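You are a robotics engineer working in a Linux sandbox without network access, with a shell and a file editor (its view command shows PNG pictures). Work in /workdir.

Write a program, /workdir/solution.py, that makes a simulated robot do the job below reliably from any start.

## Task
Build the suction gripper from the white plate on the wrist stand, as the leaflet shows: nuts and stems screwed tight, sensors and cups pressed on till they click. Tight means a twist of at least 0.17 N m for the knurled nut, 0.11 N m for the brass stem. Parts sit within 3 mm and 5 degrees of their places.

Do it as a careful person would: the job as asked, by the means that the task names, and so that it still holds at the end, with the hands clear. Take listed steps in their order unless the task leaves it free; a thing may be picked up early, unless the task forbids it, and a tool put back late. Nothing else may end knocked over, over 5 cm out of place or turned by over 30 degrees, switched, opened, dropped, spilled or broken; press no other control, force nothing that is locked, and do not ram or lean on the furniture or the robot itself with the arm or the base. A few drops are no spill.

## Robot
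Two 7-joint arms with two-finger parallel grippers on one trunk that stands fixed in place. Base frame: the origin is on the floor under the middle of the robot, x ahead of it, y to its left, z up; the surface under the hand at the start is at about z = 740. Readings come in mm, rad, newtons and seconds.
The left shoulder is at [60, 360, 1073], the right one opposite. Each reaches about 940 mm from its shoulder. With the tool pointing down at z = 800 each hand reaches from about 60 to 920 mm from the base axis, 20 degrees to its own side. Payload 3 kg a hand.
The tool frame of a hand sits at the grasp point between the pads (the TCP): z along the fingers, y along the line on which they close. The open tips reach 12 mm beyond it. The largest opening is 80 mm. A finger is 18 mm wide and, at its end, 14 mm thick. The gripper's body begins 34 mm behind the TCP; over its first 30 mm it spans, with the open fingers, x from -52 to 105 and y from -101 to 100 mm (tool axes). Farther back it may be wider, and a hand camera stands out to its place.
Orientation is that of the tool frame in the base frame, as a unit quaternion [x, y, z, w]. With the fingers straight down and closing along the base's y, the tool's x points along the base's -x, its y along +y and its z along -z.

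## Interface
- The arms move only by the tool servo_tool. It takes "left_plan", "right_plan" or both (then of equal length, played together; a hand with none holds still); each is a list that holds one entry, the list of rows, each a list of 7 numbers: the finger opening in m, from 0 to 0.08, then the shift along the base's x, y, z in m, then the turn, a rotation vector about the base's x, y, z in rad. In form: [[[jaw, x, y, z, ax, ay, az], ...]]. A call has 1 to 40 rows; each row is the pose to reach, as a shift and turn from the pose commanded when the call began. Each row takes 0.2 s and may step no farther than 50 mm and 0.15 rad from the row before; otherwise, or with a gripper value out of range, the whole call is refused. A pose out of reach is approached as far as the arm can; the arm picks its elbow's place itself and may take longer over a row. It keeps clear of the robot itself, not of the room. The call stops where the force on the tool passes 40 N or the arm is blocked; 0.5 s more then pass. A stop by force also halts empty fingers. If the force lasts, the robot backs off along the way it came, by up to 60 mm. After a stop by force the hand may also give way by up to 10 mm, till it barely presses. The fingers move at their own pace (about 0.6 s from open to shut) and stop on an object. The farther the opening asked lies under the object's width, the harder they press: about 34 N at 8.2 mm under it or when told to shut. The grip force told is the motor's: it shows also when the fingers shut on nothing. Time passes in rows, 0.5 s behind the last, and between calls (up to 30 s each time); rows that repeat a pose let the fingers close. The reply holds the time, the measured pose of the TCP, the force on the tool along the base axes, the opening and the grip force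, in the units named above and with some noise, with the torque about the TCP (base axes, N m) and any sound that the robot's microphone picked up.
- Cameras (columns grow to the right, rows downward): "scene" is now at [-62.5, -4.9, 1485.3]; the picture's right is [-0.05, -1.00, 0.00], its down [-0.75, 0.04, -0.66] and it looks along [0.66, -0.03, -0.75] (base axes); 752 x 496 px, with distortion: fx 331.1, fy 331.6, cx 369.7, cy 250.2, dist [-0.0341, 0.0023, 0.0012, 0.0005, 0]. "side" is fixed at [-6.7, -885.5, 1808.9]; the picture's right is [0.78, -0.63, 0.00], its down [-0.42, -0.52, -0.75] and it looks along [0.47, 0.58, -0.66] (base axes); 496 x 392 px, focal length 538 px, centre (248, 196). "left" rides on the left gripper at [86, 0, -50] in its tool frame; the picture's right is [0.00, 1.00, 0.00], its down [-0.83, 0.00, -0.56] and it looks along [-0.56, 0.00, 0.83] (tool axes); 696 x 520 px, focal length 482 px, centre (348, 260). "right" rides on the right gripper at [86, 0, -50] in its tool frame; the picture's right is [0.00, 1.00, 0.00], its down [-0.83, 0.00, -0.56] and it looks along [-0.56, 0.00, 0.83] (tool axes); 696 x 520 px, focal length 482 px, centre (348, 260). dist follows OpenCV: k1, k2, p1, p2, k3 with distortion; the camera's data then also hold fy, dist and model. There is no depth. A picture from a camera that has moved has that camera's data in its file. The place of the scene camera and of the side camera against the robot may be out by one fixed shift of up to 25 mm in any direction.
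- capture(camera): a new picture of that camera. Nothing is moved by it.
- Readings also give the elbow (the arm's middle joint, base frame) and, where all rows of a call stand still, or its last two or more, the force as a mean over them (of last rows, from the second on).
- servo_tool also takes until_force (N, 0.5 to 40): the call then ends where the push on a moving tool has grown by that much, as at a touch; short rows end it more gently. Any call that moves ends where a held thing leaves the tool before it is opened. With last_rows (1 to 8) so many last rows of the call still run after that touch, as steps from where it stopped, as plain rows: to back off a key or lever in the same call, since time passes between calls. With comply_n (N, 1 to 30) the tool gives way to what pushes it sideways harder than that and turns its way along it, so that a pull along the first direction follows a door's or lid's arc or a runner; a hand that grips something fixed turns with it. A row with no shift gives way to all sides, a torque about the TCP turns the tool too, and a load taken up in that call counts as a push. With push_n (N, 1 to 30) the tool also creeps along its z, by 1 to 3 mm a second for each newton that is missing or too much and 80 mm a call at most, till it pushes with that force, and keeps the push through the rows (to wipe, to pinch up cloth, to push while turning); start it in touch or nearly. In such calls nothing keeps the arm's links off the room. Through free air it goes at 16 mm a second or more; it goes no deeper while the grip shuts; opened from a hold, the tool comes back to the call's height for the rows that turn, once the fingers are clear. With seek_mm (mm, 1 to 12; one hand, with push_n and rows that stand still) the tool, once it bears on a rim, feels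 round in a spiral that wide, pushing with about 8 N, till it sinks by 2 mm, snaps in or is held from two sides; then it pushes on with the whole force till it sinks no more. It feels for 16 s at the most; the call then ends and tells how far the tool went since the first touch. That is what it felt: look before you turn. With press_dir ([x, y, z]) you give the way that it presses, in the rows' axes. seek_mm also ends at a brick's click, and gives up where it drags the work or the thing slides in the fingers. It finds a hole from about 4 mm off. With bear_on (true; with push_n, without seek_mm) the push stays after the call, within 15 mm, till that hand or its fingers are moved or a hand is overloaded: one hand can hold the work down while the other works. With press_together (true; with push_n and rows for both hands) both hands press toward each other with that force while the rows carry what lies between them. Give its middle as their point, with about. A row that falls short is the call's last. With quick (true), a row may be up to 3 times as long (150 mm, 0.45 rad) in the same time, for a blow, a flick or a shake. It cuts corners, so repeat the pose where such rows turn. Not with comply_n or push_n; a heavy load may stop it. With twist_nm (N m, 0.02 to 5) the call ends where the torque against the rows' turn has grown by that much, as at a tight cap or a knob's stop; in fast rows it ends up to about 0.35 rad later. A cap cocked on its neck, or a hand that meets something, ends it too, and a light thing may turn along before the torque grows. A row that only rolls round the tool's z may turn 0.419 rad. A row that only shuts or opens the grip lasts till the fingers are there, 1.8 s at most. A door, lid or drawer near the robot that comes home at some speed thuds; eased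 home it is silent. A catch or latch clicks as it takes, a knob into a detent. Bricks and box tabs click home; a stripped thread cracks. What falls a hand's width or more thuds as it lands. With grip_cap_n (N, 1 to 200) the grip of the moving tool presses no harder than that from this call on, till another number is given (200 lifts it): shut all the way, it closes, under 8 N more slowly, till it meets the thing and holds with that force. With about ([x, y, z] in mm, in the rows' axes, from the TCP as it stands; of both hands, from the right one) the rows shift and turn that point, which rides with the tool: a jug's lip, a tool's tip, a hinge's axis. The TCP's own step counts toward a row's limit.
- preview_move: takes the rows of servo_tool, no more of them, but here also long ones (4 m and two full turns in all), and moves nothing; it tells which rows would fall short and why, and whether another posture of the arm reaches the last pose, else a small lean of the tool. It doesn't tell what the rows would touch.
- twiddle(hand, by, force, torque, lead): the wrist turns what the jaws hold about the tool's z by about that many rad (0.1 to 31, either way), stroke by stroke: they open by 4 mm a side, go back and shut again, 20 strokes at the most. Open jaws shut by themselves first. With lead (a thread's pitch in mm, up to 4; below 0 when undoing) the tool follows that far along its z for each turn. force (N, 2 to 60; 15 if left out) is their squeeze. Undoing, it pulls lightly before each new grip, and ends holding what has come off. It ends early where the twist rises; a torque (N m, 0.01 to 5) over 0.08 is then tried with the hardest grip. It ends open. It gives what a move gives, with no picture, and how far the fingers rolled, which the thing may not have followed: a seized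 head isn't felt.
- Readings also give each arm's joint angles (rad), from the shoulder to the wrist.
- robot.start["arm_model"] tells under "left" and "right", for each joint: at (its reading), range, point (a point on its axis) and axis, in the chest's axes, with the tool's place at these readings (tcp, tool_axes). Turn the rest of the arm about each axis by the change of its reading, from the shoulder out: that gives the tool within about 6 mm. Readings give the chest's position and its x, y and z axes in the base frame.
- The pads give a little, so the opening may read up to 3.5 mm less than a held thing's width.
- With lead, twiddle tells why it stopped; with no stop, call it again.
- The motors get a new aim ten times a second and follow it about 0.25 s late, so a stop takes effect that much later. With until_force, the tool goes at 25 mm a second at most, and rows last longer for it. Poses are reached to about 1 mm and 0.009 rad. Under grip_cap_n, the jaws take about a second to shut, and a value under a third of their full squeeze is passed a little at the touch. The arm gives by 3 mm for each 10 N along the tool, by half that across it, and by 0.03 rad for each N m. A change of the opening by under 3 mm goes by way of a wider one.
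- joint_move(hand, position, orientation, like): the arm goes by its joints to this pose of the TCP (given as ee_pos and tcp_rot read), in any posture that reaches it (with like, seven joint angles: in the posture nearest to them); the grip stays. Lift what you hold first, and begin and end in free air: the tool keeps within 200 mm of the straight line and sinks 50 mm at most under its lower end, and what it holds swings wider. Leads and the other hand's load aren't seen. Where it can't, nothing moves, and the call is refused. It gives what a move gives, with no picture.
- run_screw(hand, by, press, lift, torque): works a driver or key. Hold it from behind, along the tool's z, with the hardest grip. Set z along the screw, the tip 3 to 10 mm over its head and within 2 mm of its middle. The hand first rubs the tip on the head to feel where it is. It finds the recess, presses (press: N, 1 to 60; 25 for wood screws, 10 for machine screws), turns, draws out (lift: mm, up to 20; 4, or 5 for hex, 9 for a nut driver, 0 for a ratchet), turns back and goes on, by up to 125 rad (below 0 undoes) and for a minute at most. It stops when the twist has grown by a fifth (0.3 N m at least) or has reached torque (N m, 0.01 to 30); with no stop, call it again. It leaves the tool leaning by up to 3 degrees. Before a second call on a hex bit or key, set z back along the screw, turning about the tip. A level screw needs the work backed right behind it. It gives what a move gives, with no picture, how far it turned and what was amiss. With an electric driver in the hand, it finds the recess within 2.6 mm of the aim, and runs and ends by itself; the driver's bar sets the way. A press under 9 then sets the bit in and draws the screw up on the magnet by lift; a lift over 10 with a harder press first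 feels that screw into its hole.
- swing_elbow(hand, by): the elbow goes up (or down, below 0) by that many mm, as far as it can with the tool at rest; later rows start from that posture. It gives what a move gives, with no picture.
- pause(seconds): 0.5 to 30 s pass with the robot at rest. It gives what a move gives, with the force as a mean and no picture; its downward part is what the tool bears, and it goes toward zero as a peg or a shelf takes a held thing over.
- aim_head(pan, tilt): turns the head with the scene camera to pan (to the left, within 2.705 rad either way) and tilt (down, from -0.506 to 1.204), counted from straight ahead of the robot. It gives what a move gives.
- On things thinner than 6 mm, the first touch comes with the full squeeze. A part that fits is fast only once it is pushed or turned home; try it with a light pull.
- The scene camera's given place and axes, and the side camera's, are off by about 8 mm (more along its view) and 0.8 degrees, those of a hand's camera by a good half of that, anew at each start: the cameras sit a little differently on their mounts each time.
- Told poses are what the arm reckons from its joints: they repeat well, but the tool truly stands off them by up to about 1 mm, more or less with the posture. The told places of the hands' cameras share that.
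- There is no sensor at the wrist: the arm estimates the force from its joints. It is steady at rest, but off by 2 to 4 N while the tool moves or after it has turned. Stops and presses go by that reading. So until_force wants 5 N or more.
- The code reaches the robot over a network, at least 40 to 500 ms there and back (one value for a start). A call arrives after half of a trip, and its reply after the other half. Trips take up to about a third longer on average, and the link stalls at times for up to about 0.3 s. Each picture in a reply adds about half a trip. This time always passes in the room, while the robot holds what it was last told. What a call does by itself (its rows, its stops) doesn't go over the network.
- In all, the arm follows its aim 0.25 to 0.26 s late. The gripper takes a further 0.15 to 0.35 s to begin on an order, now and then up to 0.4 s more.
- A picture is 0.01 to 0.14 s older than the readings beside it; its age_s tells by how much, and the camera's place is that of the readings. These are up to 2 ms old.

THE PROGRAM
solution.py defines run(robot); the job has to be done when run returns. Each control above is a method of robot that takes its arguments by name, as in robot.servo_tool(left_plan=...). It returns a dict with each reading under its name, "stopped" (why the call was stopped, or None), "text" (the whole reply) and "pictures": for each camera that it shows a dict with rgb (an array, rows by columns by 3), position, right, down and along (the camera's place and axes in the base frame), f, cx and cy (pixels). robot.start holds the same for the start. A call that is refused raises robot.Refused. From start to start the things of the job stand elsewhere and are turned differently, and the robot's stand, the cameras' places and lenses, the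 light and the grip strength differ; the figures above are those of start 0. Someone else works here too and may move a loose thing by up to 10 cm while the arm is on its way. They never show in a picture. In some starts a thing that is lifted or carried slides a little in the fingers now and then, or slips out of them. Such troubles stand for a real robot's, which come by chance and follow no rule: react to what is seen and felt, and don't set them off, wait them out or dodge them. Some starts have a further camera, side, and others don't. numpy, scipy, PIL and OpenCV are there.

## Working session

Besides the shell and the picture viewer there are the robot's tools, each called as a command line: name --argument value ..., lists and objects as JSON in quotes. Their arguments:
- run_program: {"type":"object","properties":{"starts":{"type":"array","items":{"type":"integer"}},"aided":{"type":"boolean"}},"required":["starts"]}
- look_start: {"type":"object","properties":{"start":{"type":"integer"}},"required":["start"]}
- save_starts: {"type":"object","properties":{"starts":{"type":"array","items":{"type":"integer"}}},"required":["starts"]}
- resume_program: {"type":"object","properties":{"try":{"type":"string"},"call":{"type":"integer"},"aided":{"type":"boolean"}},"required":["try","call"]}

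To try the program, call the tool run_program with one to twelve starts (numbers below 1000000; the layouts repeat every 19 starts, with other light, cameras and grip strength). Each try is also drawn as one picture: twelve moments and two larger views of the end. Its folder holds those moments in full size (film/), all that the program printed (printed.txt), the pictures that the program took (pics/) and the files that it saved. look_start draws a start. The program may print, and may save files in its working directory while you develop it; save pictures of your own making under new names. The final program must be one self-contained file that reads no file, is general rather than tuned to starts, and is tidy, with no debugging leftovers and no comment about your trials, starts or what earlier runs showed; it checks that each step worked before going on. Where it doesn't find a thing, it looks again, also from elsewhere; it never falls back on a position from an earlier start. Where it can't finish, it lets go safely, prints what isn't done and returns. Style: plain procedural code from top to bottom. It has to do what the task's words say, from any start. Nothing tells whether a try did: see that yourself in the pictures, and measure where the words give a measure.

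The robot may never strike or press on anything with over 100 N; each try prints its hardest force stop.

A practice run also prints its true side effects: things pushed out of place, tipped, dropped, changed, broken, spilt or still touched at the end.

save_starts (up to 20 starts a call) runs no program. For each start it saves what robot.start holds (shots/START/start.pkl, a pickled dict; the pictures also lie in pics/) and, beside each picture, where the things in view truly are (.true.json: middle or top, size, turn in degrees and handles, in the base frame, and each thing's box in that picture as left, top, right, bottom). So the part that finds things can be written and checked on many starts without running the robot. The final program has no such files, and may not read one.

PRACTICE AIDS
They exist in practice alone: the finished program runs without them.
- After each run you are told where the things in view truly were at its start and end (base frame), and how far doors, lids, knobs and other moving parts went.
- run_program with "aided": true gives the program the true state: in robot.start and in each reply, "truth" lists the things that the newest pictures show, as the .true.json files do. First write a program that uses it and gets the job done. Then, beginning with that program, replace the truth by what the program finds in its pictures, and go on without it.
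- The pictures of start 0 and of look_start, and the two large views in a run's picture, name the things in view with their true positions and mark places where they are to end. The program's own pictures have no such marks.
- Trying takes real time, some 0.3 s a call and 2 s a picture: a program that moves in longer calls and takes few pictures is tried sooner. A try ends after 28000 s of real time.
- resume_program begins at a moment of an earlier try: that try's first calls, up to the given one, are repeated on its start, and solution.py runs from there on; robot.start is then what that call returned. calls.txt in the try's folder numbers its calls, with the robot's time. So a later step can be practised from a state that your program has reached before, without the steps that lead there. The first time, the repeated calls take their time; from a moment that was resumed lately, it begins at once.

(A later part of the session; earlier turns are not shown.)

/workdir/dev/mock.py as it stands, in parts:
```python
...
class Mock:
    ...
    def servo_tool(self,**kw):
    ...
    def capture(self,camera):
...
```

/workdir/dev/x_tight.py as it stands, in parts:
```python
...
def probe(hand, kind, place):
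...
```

```bash
cd /workdir/runs/044_start142; for r in 558,572 641,652 714,754 817,852; do sed -n ${r}p calls.txt | tr '\n' ';'; echo; echo; done; ls film; python - <<'E'
from PIL import Image, ImageDraw
import glob
ns=[560,570,643,714,716,724,737,740,766,817,819,827,837,840,851,862]
W,H=464,346
im=Image.new('RGB',(W*4,H*4))
for i,n in enumerate(ns):
    f=glob.glob(f'pics/{n:03d}_*.png')
    if not f: continue
    t=Image.open(f[0]).convert('RGB').resize((W,H)); ImageDraw.Draw(t).text((5,5),f[0],fill='yellow'); im.paste(t,(i%4*W,i//4*H))
im.save('/tmp/s142.png')
E
```

```text
558 914.1 s servo_tool;559 914.2 s capture;560 916.4 s servo_tool;561 916.4 s capture;562 918.6 s servo_tool;563 918.7 s capture;564 920.7 s servo_tool;565 920.8 s capture;566 923.0 s servo_tool;567 923.1 s capture;568 927.0 s servo_tool;569 929.7 s servo_tool;570 929.8 s capture;571 932.0 s servo_tool;572 932.0 s capture;

641 1054.7 s servo_tool;642 1054.8 s capture;643 1058.6 s servo_tool;644 1061.4 s servo_tool;645 1061.5 s capture;646 1063.6 s servo_tool;647 1063.7 s capture;648 1065.9 s servo_tool;649 1065.9 s capture;650 1068.3 s servo_tool;651 1068.3 s capture;652 1070.5 s servo_tool;

714 1182.4 s servo_tool;715 1182.5 s capture;716 1184.1 s servo_tool;717 1184.1 s capture;718 1186.5 s servo_tool;719 1186.6 s capture;720 1188.8 s servo_tool;721 1188.8 s capture;722 1190.5 s servo_tool;723 1190.5 s capture;724 1192.9 s servo_tool;725 1193.0 s capture;726 1196.0 s servo_tool;727 1196.0 s capture;728 1197.5 s servo_tool;729 1197.5 s capture;730 1215.8 s servo_tool;731 1215.9 s capture;732 1217.9 s servo_tool;733 1218.0 s capture;734 1220.0 s servo_tool;735 1220.0 s capture;736 1222.4 s servo_tool;737 1222.5 s capture;738 1224.5 s servo_tool;739 1224.6 s capture;740 1227.0 s servo_tool;741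 1227.0 s capture;742 1230.9 s servo_tool;743 1233.7 s servo_tool;744 1233.8 s capture;745 1236.0 s servo_tool;746 1236.0 s capture;747 1238.1 s servo_tool;748 1238.1 s capture;749 1240.4 s servo_tool;750 1240.4 s capture;751 1242.5 s servo_tool;752 1242.5 s capture;753 1244.8 s servo_tool;754 1244.8 s capture;

817 1359.9 s servo_tool;818 1360.0 s capture;819 1362.4 s servo_tool;820 1362.4 s capture;821 1365.4 s servo_tool;822 1365.5 s capture;823 1366.9 s servo_tool;824 1367.0 s capture;825 1387.8 s servo_tool;826 1387.8 s capture;827 1389.9 s servo_tool;828 1389.9 s capture;829 1392.1 s servo_tool;830 1392.1 s capture;831 1394.5 s servo_tool;832 1394.6 s capture;833 1396.8 s servo_tool;834 1396.8 s capture;835 1399.1 s servo_tool;836 1399.1 s capture;837 1403.0 s servo_tool;838 1405.8 s servo_tool;839 1405.8 s capture;840 1408.7 s servo_tool;841 1408.7 s capture;842 1411.5 s servo_tool;843 1411.6 s capture;844 1413.8 s servo_tool;845 1413.9 s capture;846 1416.7 s servo_tool;847 1416.7 s capture;848 1419.1 s servo_tool;849 1419.1 s capture;850 1448.9 s servo_tool;851 1449.1 s preview_move;852 1451.7 s joint_move;

00_0s.png
01_55s.png
02_133s.png
03_215s.png
04_344s.png
05_535s.png
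06_817s.png
07_1021s.png
08_1281s.png
09_1606s.png
10_2087s.png
11_2542s.png
```

View /tmp/s142.png

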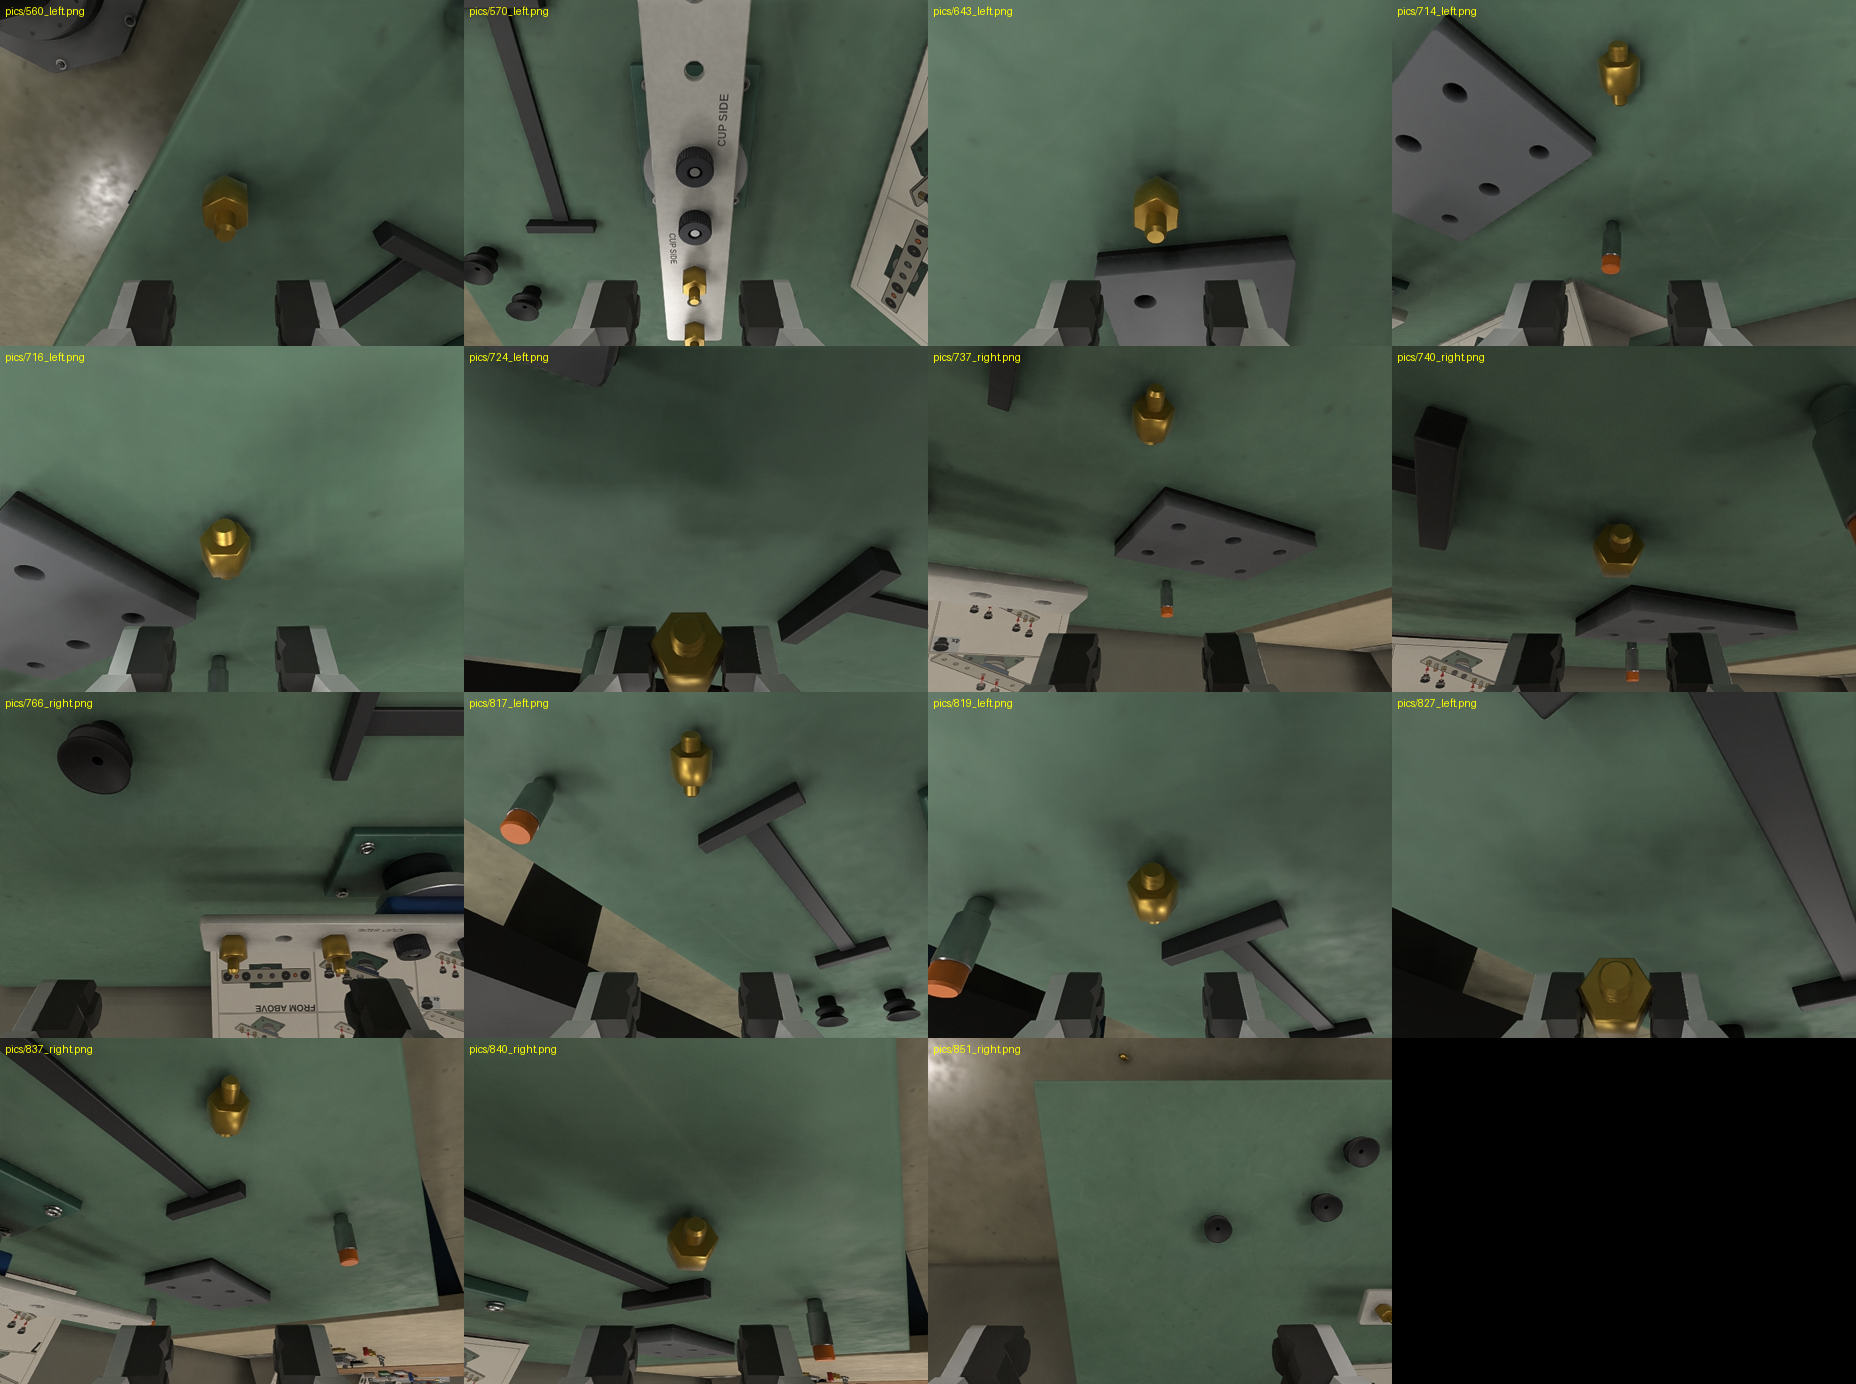

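```bash
cd /workdir/runs/044_start142; python - <<'E'
import glob,re
calls=[l.split() for l in open('calls.txt')]
caps=[int(c[0]) for c in calls if c[3]=='capture']
ns=sorted({int(re.match(r'pics/(\d+)',f).group(1)) for f in glob.glob('pics/*.json')})[1:]
m=dict(zip(ns,caps)); print(len(ns),len(caps))
for a,b in((560,570),(643,652),(740,754),(840,851)):
    print(a,b,'; '.join(' '.join(c) for c in calls[m[a]-1:m[b]]));print()
E
cd /workdir/dev; cat devhooks.py; cat src/5_stock.py | grep -v "# DEV$"; cat ev.sh tr.sh
```

```text
487 487
560 570 510 838.3 s capture; 511 838.5 s preview_move; 512 839.4 s servo_tool; 513 841.6 s servo_tool; 514 842.8 s servo_tool; 515 844.1 s servo_tool; 516 846.2 s servo_tool; 517 847.4 s servo_tool; 518 850.4 s servo_tool; 519 852.5 s servo_tool; 520 852.6 s capture

643 652 590 978.8 s capture; 591 979.0 s preview_move; 592 979.9 s servo_tool; 593 982.1 s servo_tool; 594 983.3 s servo_tool; 595 984.6 s servo_tool; 596 986.1 s servo_tool; 597 989.1 s servo_tool; 598 993.9 s servo_tool; 599 993.9 s capture

740 754 685 1139.9 s capture; 686 1140.5 s preview_move; 687 1141.3 s preview_move; 688 1142.9 s servo_tool; 689 1143.9 s servo_tool; 690 1146.1 s servo_tool; 691 1147.2 s servo_tool; 692 1149.0 s servo_tool; 693 1150.1 s servo_tool; 694 1153.1 s servo_tool; 695 1158.7 s servo_tool; 696 1159.6 s joint_move; 697 1161.7 s servo_tool; 698 1161.8 s capture

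840 851 782 1313.3 s capture; 783 1313.9 s preview_move; 784 1315.0 s preview_move; 785 1316.5 s servo_tool; 786 1317.5 s servo_tool; 787 1319.7 s servo_tool; 788 1320.8 s servo_tool; 789 1322.6 s servo_tool; 790 1323.7 s servo_tool; 791 1326.7 s servo_tool; 792 1331.3 s servo_tool; 793 1331.3 s capture



# DEV hooks
import sys, pickle, time, traceback, base64, zlib
np.set_printoptions(precision=2, suppress=True, linewidth=300)
DEV = {"n": 0, "calls": 0, "setbacks": 0, "max_setbacks": MAX_SETBACKS}
def trace(*a):
    line = " ".join(str(v) for v in (f"[{DEV['calls']} {cell.get('reply', {}).get('time', 0):.0f}s p{DEV['n']}]",) + a)
    with open("trace.txt", "a") as f: f.write(line + "\n")
def brief(t):
    return f"{t['kind']}({t['p'][0]:.1f},{t['p'][1]:.1f},{t['p'][2]:.1f} y{np.degrees(heading(t)):.1f} t{np.degrees(tilt_of(t)):.0f} s{t.get('score', 0):.2f})"
def extra():
    return [l.replace("the force on the tool changed by as much as was asked", "touch").split("; the commanded")[0][:200] for l in cell["reply"]["text"].split("\n") if not l.startswith(("left_", "right_", "left joints", "right joints", "chest", "head", "time", "stops so far"))] or ""
class Spy:
    def __init__(self, robot): self.r = robot; self.start = robot.start; self.Refused = robot.Refused
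    def __getattr__(self, name):
        def call(**kw):
            DEV["calls"] += 1
            reply = getattr(self.r, name)(**kw)
            if name == "capture":
                DEV["n"] += 1
                DEV["truth"] = reply.get("truth")
            return reply
        return call
_make_view = make_view
def make_view(hand, picture):
    if "robot" in cell:
        ok, jpg = cv2.imencode(".png", picture["rgb"][..., ::-1])
        pickle.dump({"hand": hand, "picture": dict(picture, rgb=None), "png": jpg, "truth": DEV.get("truth"), "tool": tool_of(hand),
                     "cell": {k: cell[k] for k in ("things", "mount", "tint", "load", "part")}}, open(f"v{DEV['n']:03d}.pkl", "wb"))
    return _make_view(hand, picture)
def dev_start(steps):
    cell["robot"] = Spy(cell["robot"])
    if STATE:
        state = pickle.loads(zlib.decompress(base64.b64decode(STATE)))
        steps = state.pop("steps"); DEV.update(state.pop("dev")); cell.update(state)
    return steps
def dev_step(steps):
    trace("STEP", steps[0], "cpu", round(time.process_time()))
    state = {k: v for k, v in cell.items() if k not in ("robot", "reply")}
    pickle.dump(dict(state, steps=steps, dev={"calls": DEV["calls"], "n": DEV["n"]}), open(f"state{DEV['calls']}.pkl", "wb"))
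def dev_setback(setback):
    trace("SETBACK", setback, "@", ">".join(f.name for f in traceback.extract_tb(setback.__traceback__)))
    DEV["setbacks"] += 1
    if DEV["setbacks"] > DEV["max_setbacks"]: raise RuntimeError("dev stop")
_run = run
def run(robot):
    if STATE: robot.start["arm_model"] = None
    try: _run(robot)
    except RuntimeError as e:
        if str(e) != "dev stop": raise
    print("time", cell["reply"]["time"], "calls", DEV["calls"], "pictures", DEV["n"], "setbacks", DEV["setbacks"])
# practice drops: the jaws are opened for a moment during a carry
DROPS = {}
_send = send
def send(hand, rows, **options):
    load = cell["load"]
    if load and not options and len(rows) >= 4 and DEV.get("drops", 0) < 9 and RNG.random() < DROPS.get(load["kind"], 0) * min(len(rows), 12) / 8:
        DEV["drops"] = DEV.get("drops", 0) + 1
        DROPS[load["kind"]] *= 0.7
        k = int(RNG.integers(max(len(rows) - DEV.get("late", 99), 0), len(rows) - 1)); rows = list(rows[:k + 4])
        plan = as_plan(hand, rows)
        for row in plan[f"{hand}_plan"][0][k:]: row[0] = min(float(reading(hand, "opening")) + 12, 80) / 1000
        cell["reply"] = cell["robot"].servo_tool(**plan)
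        cell["aim"][hand] = tool_of(hand)
        trace("PRACTICE DROP", load["kind"], k, len(rows), tool_of(hand)["p"], ">".join(f.name for f in traceback.extract_stack()[-5:-1]))
        return _send(hand, np.zeros((1, 6)))
    return _send(hand, rows, **options)
_dev_start = dev_start
def dev_start(steps):
    global RNG
    RNG = np.random.default_rng(int(cell["robot"].start["pictures"]["scene"]["rgb"].sum()) if "scene" in (cell["robot"].start.get("pictures") or {}) else 1)
    steps = _dev_start(steps)
    for t in cell["things"]: t.setdefault("moves", 0)
    return steps
_dev_setback = dev_setback
def dev_setback(setback):
    DEV["last"] = DEV.get("last", []) + [str(setback)]
    _dev_setback(setback)
    if "slipped" not in str(setback) and DEV["last"][-3:] == [str(setback)] * 3: raise RuntimeError("dev stop")
# ---------------------------------------------------------------------------------------------------------------------
# Keeping track of the bench
# ---------------------------------------------------------------------------------------------------------------------

# Places (x, y, yaw) from which the left hand surveys the bench, in two rounds; the right hand mirrors them.
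SURVEYS = ([(445, 420, 0), (595, 420, 0), (750, 420, 0), (740, 150, 0), (595, 150, 0), (445, 150, 0)],
           [(450, 560, -0.9), (700, 580, -1.5), (760, 330, -1.8), (680, 60, -1.8), (560, 250, -1.0), (400, 30, -0.3)])


def calibrate(hand, plate):
    """Finds the camera's true seat by looking at the plate's holes with the hand turned three ways."""
    place = plate["p"] + [0, 55 * SIDE[hand], 0]
    views = [look_from(hand, np.append(place + height * UP, [bearing(hand, place) + SIDE[hand] * turn, 0]))
             for turn, height in ((0, 180), (1.5, 150), (0, 115), (-1.65, 150))]
    mount, error = solve_mount(views, plate)
    if error > 0.9:
        raise Setback(f"the {hand} camera's pictures of the plate do not agree")
    cell["mount"][hand] = mount


def find_things(views, kinds):
    """Adds the large things that are not known. A dropped plate or spacer may lie on the bench or the studs."""
    for kind in [kind for kind in kinds if not things_of(kind)]:
        astray = kind in HOLES and bool(things_of("rest"))
        levels = ([height_of("rest")] * (kind == "plate") + [0, STUD_TOP])[:None if astray else 1]
        found = [thing for thing in (find_large(views, kind, TABLE + level) for level in levels) if thing]
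        if found:
            best = max(found, key=lambda thing: thing["score"])
            cell["things"].append(as_it_lies(views, best) if astray else best)


def look_under_plate(hand):
    """Low views from the front of this hand's half of the plate, once that is on the stand."""
    places = [placed(plate, [x, 0, 0]) for plate in things_of("plate") for x in (-170, -60, 60, 170)
              if plate["fitted"] and x * plate["R"][1, 0] * SIDE[hand] > 0]
    return [look_from(hand, np.append(place + [-140, 0, 92], [0, 0.35])) for place in places]


def survey():
    """Forgets where the loose things were and finds them anew, from other places too if one is missing."""
    views = []
    for places in SURVEYS:
        for hand in sorted(SIDE, key=lambda name: name != cell["hand"]):
            cell["jaw"][hand] = 80.0
            unwind(hand)
            views += [look_from(hand, np.array([x, y * SIDE[hand], TABLE + 360, yaw * SIDE[hand], -0.21]))
                      for x, y, yaw in places]
            views += look_under_plate(hand) if places is SURVEYS[0] else []
        if not things_of("rest"):
            cell["bench"], cell["things"] = find_bench(views), []
            find_things(views, ("plate", "holder", "stand", "leaflet"))
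            if not things_of("plate"):
                continue
            for hand in sorted(SIDE, key=lambda name: name != cell["hand"]):
                if not cell["mount"][hand].any():
                    calibrate(hand, the("plate"))
            views = [mounted(view, cell["mount"][view["hand"]]) for view in views]
        cell["things"] = [thing for thing in cell["things"] if thing["fitted"]]
        find_things(views, ("plate", "holder", "stand", "leaflet", "spacer"))
        if not things_of("rest"):
            cell["things"].append(make("rest", [*the("plate")["p"][:2], TABLE], the("plate")["R"]))
        else:
            the("rest").update(find_large(views, "rest") or {})
        for thing in things_of("stand", "leaflet", "rest"):
            thing["fitted"] = True
        find_small(views)
        for kind, seats in SEATS.items():
            for spare in sorted(things_of(kind), key=lambda thing: -thing["fitted"] or -thing["score"])[len(seats):]:
                cell["things"] = others(spare)
        if not missing():
            return


def gone(views, thing):
    """Whether the views show bare bench where the thing should be."""
    pieces, shares = coloured(thing["kind"])[0][0], []
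    for view in views:
        if ((placed(thing, np.vstack(pieces)) - view["eye"]) @ view["axes"][2]).min() > 30:
            inside = 1 - grown(1 - silhouette(view, thing, pieces), 3 * pixels_per_mm(view, thing["p"]))
            green = layer(view, "green")[inside[:int(view["floor"])] > 0]
            if len(green) > 50 * pixels_per_mm(view, thing["p"]) ** 2:
                shares.append(green.mean())
    return min(shares, default=0) > 0.6


def inspect(hand, thing, grasp):
    """Looks closely at a thing that is about to be picked up and corrects what is known of it."""
    kind = thing["kind"]
    cell["jaw"][hand] = opening_for(kind)
    views = look_closely(hand, grasp)
    cell["things"] = others(thing)
    if kind in SEATS:
        spot = placed(thing, np.vstack(coloured(kind)[0][0]).mean(axis=0))
        found = settled(views, thing, (5, 3, 1.5))
        if found["score"] < 0.55 or tilt_of(found) > 0.5:
            again = explain(views, views[0], project(views[0], spot), [kind])
            found = dict(again, moves=thing["moves"]) if again and again["score"] > found["score"] else found
        found = settled(views, found, (1.5, 1), give=0.3)
        if found["score"] < 0.7 and span(obstacles(cell["things"]) - middle(found)).min() < 25:
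            leaning = settled(views, found, (4, 3, 2, 1.5, 1), give=4, lean=0.3)
            found = leaning if leaning["score"] > found["score"] + 0.12 else found
    else:
        found = as_it_lies(views, thing)
    found["face down"] = kind == "plate" and face_down(views, found)
    latest, share = fit(views[-1:], found, features_of(found), [5, 5, 0, 0, 0, 0], (4, 2, 1))
    if share < 0.22 or span(latest["p"] - found["p"]) > 2.5 or kind in SEATS and found["score"] < 0.35:
        raise Setback(f"the {kind} is no longer where it was")
    for other in loose(*SHAPES):
        if span(other["p"] - thing["p"]) < 200 and gone(views, other):
            raise Setback(f"the {other['kind']} next to the {kind} is no longer where it was")
    cell["things"].append(found)
    cell["inspected"] = (hand, found, grasp)


# ev.sh run from to : events only
W=${W:-150} bash tr.sh $1 $2 $3 | grep "GRASP\|NUDGE\|LAY\|PUT\|DRAW\|SETBACK\|PRACTICE\|STEP\|GONE\|EXTRA" | sed 's/ load .*opening/ open/; s/run>fit_part>//; s/\([0-9][0-9][0-9]\)\.[0-9]*/\1/g; s/ [0-9]*s p/ p/'
# tr.sh run from to : compact trace between call numbers
awk -v a=$2 -v b=$3 '/^\[/{n=substr($1,2)+0; if(n>=a&&n<=b)print}' /workdir/runs/$1/trace.txt | grep -v -e 'every row is in reach' -e AWKWARD ${4:+-e "$4"} | sed -e 's/  */ /g; s/array//g; s/the force on the tool changed by as much as was asked/touch/; s/; the commanded.*//; s/ {} / /; s/\[ /[/g; s/ \]/]/g; s/send right/R/; s/send left/L/' | cut -c1-${W:-210}
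```

```bash
cd /workdir; cmp solution.py /tmp/final_044.py && cmp runs/044_start142/solution.py /tmp/final_044.py && echo kept
cat > /tmp/probe.py <<'E'
import numpy as np
from scipy.spatial.transform import Rotation
CAP=%s
def run(robot):
    h="right"
    def show(tag,r):
        print(tag,r["time"],r[h+"_ee_pos"],"open",r[h+"_opening"],"grip",r[h+"_grasp_force"],"F",r[h+"_wrist_force"],r["stopped"],[l for l in r["text"].splitlines() if l.startswith("heard")])
    def pic(cam=h):
        r=robot.capture(camera=cam)
        print("   ",[t for t in (r.get("truth") or []) if "stem" in str(t.get("name","")) and "holder" not in str(t.get("name",""))] if isinstance(r.get("truth"),list) else str(r.get("truth"))[:900])
    show("start",robot.start); pic()
    z=Rotation.from_quat(robot.start[h+"_tcp_rot"]).as_matrix()[:,2]; print("z",z)
    show("shut",robot.servo_tool(right_plan=[[[0]*7]],grip_cap_n=CAP)); pic()
    up=np.array([0,0,.003]); pts=[up,up]+list(np.linspace(up,-.055*z,4)[1:])+[-.055*z]
    show("lift",robot.servo_tool(right_plan=[[[0,*map(float,p),0,0,0] for p in pts]])); pic()
    show("pause",robot.pause(seconds=1)); pic("scene")
E
python - <<'E'
open('/workdir/solution.py','w').write(open('/tmp/probe.py').read()%200)
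E
```

```text
kept
```

resume_program --try "044_start142" --call 690 --aided true

```text
start 142: the program ran to its end; ended at 1151 s after 7 calls; force stops 0; side effects: vg stem1 on the floor; picture: runs/045_start142/film.png
truly, at the start (base frame, mm): spacer block middle [852.0, -281.0, 749.0], turned -173.0 degrees; white tool plate middle [520.0, 58.0, 756.0], turned -90.0 degrees; knurled nut middle [453.0, 159.0, 747.0], turned 149.0 degrees; knurled nut middle [743.0, 193.0, 747.0], turned -43.0 degrees; brass stem middle [628.0, 476.0, 757.0], turned -160.0 degrees; brass stem middle [404.0, 145.0, 757.0], turned -177.0 degrees; brass stem middle [607.0, 162.0, 757.0], turned -142.0 degrees; brass stem middle [791.0, 190.0, 757.0], turned -124.0 degrees; part sensor middle [660.0, 173.0, 762.0], turned -74.0 degrees; part sensor middle [772.0, 377.0, 762.0], turned 0.0 degrees; suction cup middle [424.0, -94.0, 755.0], turned -20.0 degrees; suction cup middle [661.0, -120.0, 755.0], turned 121.0 degrees; suction cup middle [531.0, -192.0, 755.0], turned 56.0 degrees; suction cup middle [563.0, -337.0, 755.0], turned 101.0 degrees; stem holder middle [640.0, 355.0, 748.0], turned -90.0 degrees; plate rest middle [520.0, 58.0, 746.0], turned -90.0 degrees
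truly, at the end (base frame, mm): spacer block middle [661.0, 50.0, 799.0], turned 90.0 degrees; white tool plate middle [660.0, 49.0, 812.0], turned -90.0 degrees; knurled nut middle [660.0, 76.0, 823.0], turned 49.0 degrees; knurled nut middle [660.0, 24.0, 823.0], turned -95.0 degrees; brass stem middle [523.0, 198.0, 749.0], turned 109.0 degrees; brass stem middle [308.0, -535.0, 9.0], turned 155.0 degrees; brass stem middle [659.0, -116.0, 826.0], turned -90.0 degrees; brass stem middle [659.0, -36.0, 826.0], turned -30.0 degrees; part sensor middle [436.0, 252.0, 762.0], turned -74.0 degrees; part sensor middle [772.0, 377.0, 762.0], turned 0.0 degrees; suction cup middle [424.0, -94.0, 755.0], turned -20.0 degrees; suction cup middle [454.0, -162.0, 755.0], turned 91.0 degrees; suction cup middle [531.0, -192.0, 755.0], turned 56.0 degrees; suction cup middle [563.0, -337.0, 755.0], turned 101.0 degrees; plate rest middle [520.0, 58.0, 746.0], turned -90.0 degrees; stem holder middle [640.0, 355.0, 748.0], turned -90.0 degrees
, 234.0, 749.0], 'size': [22.0, 19.0, 34.0], 'yaw': -69.0, 'tilt': 90, 'foot_top_z': [735.0, 764.0]}, {'name': 'brass stem', 'centre': [308.0, -535.0, 9.0], 'size': [22.0, 19.0, 34.0], 'yaw': 155.0, 'tilt': 90, 'foot_top_z': [-5.0, 24.0]}, {'name': 'brass stem', 'centre': [659.0, -116.0, 826.0], 'size': [22.0, 19.0, 34.0], 'yaw': -90.0, 'tilt': 0, 'foot_top_z': [809.0, 843.0]}, {'name': 'brass stem', 'centre': [659.0, -36.0, 826.0], 'size': [22.0, 19.0, 34.0], 'yaw': -30.0, 'tilt': 0, 'foot_top_z': [809.0, 843.0]}]
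z [ 0.40057004  0.13665936 -0.90601758]
shut 1147.3 [522.4, 231.8, 757.2] open 20.7 grip 32.5 F [2.9, -0.4, 2.7] None []
    [{'name': 'brass stem', 'centre': [526.0, 233.0, 750.0], 'size': [22.0, 19.0, 34.0], 'yaw': -72.0, 'tilt': 90, 'foot_top_z': [735.0, 764.0]}, {'name': 'brass stem', 'centre': [308.0, -535.0, 9.0], 'size': [22.0, 19.0, 34.0], 'yaw': 155.0, 'tilt': 90, 'foot_top_z': [-5.0, 24.0]}, {'name': 'brass stem', 'centre': [659.0, -116.0, 826.0], 'size': [22.0, 19.0, 34.0], 'yaw': -90.0, 'tilt': 0, 'foot_top_z': [809.0, 843.0]}, {'name': 'brass stem', 'centre': [659.0, -36.0, 826.0], 'size': [22.0, 19.0, 34.0], 'yaw': -30.0, 'tilt': 0, 'foot_top_z': [809.0, 843.0]}]
lift 1149.2 [500.6, 224.8, 806.5] open 0.0 grip 23.6 F [1.0, -0.1, 0.6] None []
    [{'name': 'brass stem', 'centre': [523.0, 198.0, 749.0], 'size': [22.0, 19.0, 34.0], 'yaw': 109.0, 'tilt': 90, 'foot_top_z': [735.0, 764.0]}, {'name': 'brass stem', 'centre': [308.0, -535.0, 9.0], 'size': [22.0, 19.0, 34.0], 'yaw': 155.0, 'tilt': 90, 'foot_top_z': [-5.0, 24.0]}, {'name': 'brass stem', 'centre': [659.0, -116.0, 826.0], 'size': [22.0, 19.0, 34.0], 'yaw': -90.0, 'tilt': 0, 'foot_top_z': [809.0, 843.0]}, {'name': 'brass stem', 'centre': [659.0, -36.0, 826.0], 'size': [22.0, 19.0, 34.0], 'yaw': -30.0, 'tilt': 0, 'foot_top_z': [809.0, 843.0]}]
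pause 1150.8 [500.6, 224.8, 806.2] open 0.0 grip 23.6 F [-0.2, -0.2, -0.3] None []
    [{'name': 'brass stem', 'centre': [523.0, 198.0, 749.0], 'size': [22.0, 19.0, 34.0], 'yaw': 109.0, 'tilt': 90, 'foot_top_z': [735.0, 764.0]}, {'name': 'brass stem', 'centre': [308.0, -535.0, 9.0], 'size': [22.0, 19.0, 34.0], 'yaw': 155.0, 'tilt': 90, 'foot_top_z': [-5.0, 24.0]}, {'name': 'brass stem', 'centre': [659.0, -116.0, 826.0], 'size': [22.0, 19.0, 34.0], 'yaw': -90.0, 'tilt': 0, 'foot_top_z': [809.0, 843.0]}, {'name': 'brass stem', 'centre': [659.0, -36.0, 826.0], 'size': [22.0, 19.0, 34.0], 'yaw': -30.0, 'tilt': 0, 'foot_top_z': [809.0, 843.0]}]
```

```bash
cat > /workdir/solution.py <<'E'
import numpy as np
from scipy.spatial.transform import Rotation
def run(robot):
    h="right"
    def show(tag,r):
        t=[t for t in robot.capture(camera=h)["truth"] if t["name"]=="brass stem"][0]
        R=Rotation.from_quat(r[h+"_tcp_rot"]).as_matrix()
        print(tag,r[h+"_ee_pos"][2],"open",r[h+"_opening"],"in tool",np.round((np.array(t["centre"])-r[h+"_ee_pos"])@R,1),t["yaw"],t["tilt"])
    z=Rotation.from_quat(robot.start[h+"_tcp_rot"]).as_matrix()[:,2]
    show("shut",robot.servo_tool(right_plan=[[[0]*7]],grip_cap_n=200))
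    show("up",robot.servo_tool(right_plan=[[[0,0,0,.003,0,0,0]]]))
    for d in (.005,.005,.01,.01,.01,.015):
        show("lift",robot.servo_tool(right_plan=[[[0,*map(float,-d*z),0,0,0]]]))
E
```

```text
(no output)
```

resume_program --try "044_start142" --call 690 --aided true

```text
start 142: the program ran to its end; ended at 1153 s after 16 calls; force stops 0; side effects: vg stem1 on the floor; vg stem0 is still touched; picture: runs/046_start142/film.png
truly, at the start (base frame, mm): spacer block middle [852.0, -281.0, 749.0], turned -173.0 degrees; white tool plate middle [520.0, 58.0, 756.0], turned -90.0 degrees; knurled nut middle [453.0, 159.0, 747.0], turned 149.0 degrees; knurled nut middle [743.0, 193.0, 747.0], turned -43.0 degrees; brass stem middle [628.0, 476.0, 757.0], turned -160.0 degrees; brass stem middle [404.0, 145.0, 757.0], turned -177.0 degrees; brass stem middle [607.0, 162.0, 757.0], turned -142.0 degrees; brass stem middle [791.0, 190.0, 757.0], turned -124.0 degrees; part sensor middle [660.0, 173.0, 762.0], turned -74.0 degrees; part sensor middle [772.0, 377.0, 762.0], turned 0.0 degrees; suction cup middle [424.0, -94.0, 755.0], turned -20.0 degrees; suction cup middle [661.0, -120.0, 755.0], turned 121.0 degrees; suction cup middle [531.0, -192.0, 755.0], turned 56.0 degrees; suction cup middle [563.0, -337.0, 755.0], turned 101.0 degrees; stem holder middle [640.0, 355.0, 748.0], turned -90.0 degrees; plate rest middle [520.0, 58.0, 746.0], turned -90.0 degrees
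truly, at the end (base frame, mm): spacer block middle [661.0, 50.0, 799.0], turned 90.0 degrees; white tool plate middle [660.0, 49.0, 812.0], turned -90.0 degrees; knurled nut middle [660.0, 76.0, 823.0], turned 49.0 degrees; knurled nut middle [660.0, 24.0, 823.0], turned -95.0 degrees; brass stem middle [504.0, 226.0, 802.0], turned -72.0 degrees; brass stem middle [659.0, -116.0, 826.0], turned -90.0 degrees; brass stem middle [659.0, -36.0, 826.0], turned -30.0 degrees; part sensor middle [436.0, 252.0, 762.0], turned -74.0 degrees; part sensor middle [772.0, 377.0, 762.0], turned 0.0 degrees; suction cup middle [424.0, -94.0, 755.0], turned -20.0 degrees; suction cup middle [454.0, -162.0, 755.0], turned 91.0 degrees; suction cup middle [531.0, -192.0, 755.0], turned 56.0 degrees; suction cup middle [563.0, -337.0, 755.0], turned 101.0 degrees; plate rest middle [520.0, 58.0, 746.0], turned -90.0 degrees; stem holder middle [640.0, 355.0, 748.0], turned -90.0 degrees
shut 757.1 open 20.6 in tool [-0.5  0.1  8.1] -72.0 90
up 759.3 open 20.6 in tool [-0.7  0.5  8.4] -72.0 90
lift 764.1 open 20.6 in tool [-0.6  0.5  8.1] -72.0 90
lift 768.4 open 20.6 in tool [-0.3 -0.2  8.3] -72.0 90
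lift 777.7 open 20.6 in tool [-0.9  0.8  8.9] -72.0 90
lift 787.0 open 20.6 in tool [-0.4  1.1  9. ] -72.0 90
lift 795.7 open 20.6 in tool [-0.2  0.5  8.6] -72.0 90
lift 808.9 open 20.6 in tool [-0.5  0.6  7.9] -72.0 90
```

```bash
cp /tmp/final_044.py /workdir/solution.py
```

```text
(no output)
```

```bash
cd /workdir; for s in $(seq 140 151); do cmp solution.py runs/044_start$s/solution.py || echo differs $s; done; echo compared; python -c "import ast;ast.parse(open('solution.py').read());print('parses')"; grep -n -i -E "open\(|truth|pickle|DEV|trace|debug|trial|aided|start [0-9]" solution.py; grep -n "^import\|^from\|print(" solution.py; sed -n 1,14p solution.py; echo; grep -c "slipped out" runs/044_start*/printed.txt
```

```text
compared
parses
7:from itertools import product, takewhile
9:import cv2
10:import numpy as np
11:from scipy.ndimage import map_coordinates
12:from scipy.optimize import least_squares
13:from scipy.spatial import ConvexHull
14:from scipy.spatial.transform import Rotation
421:def footprint(thing, pieces):
445:    inside = footprint(model, pieces)[window]
446:    around = grown(inside, 5) > footprint(model, pieces + hidden)[window]
470:        image *= 1 - footprint(other, SHAPES[other["kind"]])
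472:    region = footprint(the("stand"), SHAPES["stand"][2:3]) if support == TABLE + STUD_TOP else None
1085:        taken |= footprint(on_rest(), [np.vstack([corners, placed(seen_from(on_rest(), seat_of("plate")), corners)])])
1087:        taken |= footprint(thing, SHAPES[thing["kind"]])
1089:            taken |= footprint(thing, [slab(10, 110, 0)])
1719:            print(f"Setback with the {steps[0][0]}: {setback}")
1726:        print(f"The hand could not be drawn clear: {setback}")
1728:        print("Not done:", ", ".join(f"{kind} at {offset} mm" for kind, offset in steps))
1730:        print("The suction gripper is built.")
"""Builds the suction gripper on the wrist stand in the leaflet's order: spacer, plate, nuts, stems, sensors, cups.

Lengths are in mm and angles in rad, in the base frame. A thing is a dict with its kind, the place "p" of the middle
of its foot and its axes "R". A hand's pose is (x, y, z, yaw, pitch): the fingers always close along a level line,
yaw is counted on without wrapping, and a pitch above 0 leans the hand over to the side of its camera.
"""
from itertools import product, takewhile

import cv2
import numpy as np
from scipy.ndimage import map_coordinates
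from scipy.optimize import least_squares
from scipy.spatial import ConvexHull
from scipy.spatial.transform import Rotation

runs/044_start140/printed.txt:0
runs/044_start141/printed.txt:0
runs/044_start142/printed.txt:4
runs/044_start143/printed.txt:0
runs/044_start144/printed.txt:2
runs/044_start145/printed.txt:0
runs/044_start146/printed.txt:1
runs/044_start147/printed.txt:0
runs/044_start148/printed.txt:2
runs/044_start149/printed.txt:0
runs/044_start150/printed.txt:0
runs/044_start151/printed.txt:4
```

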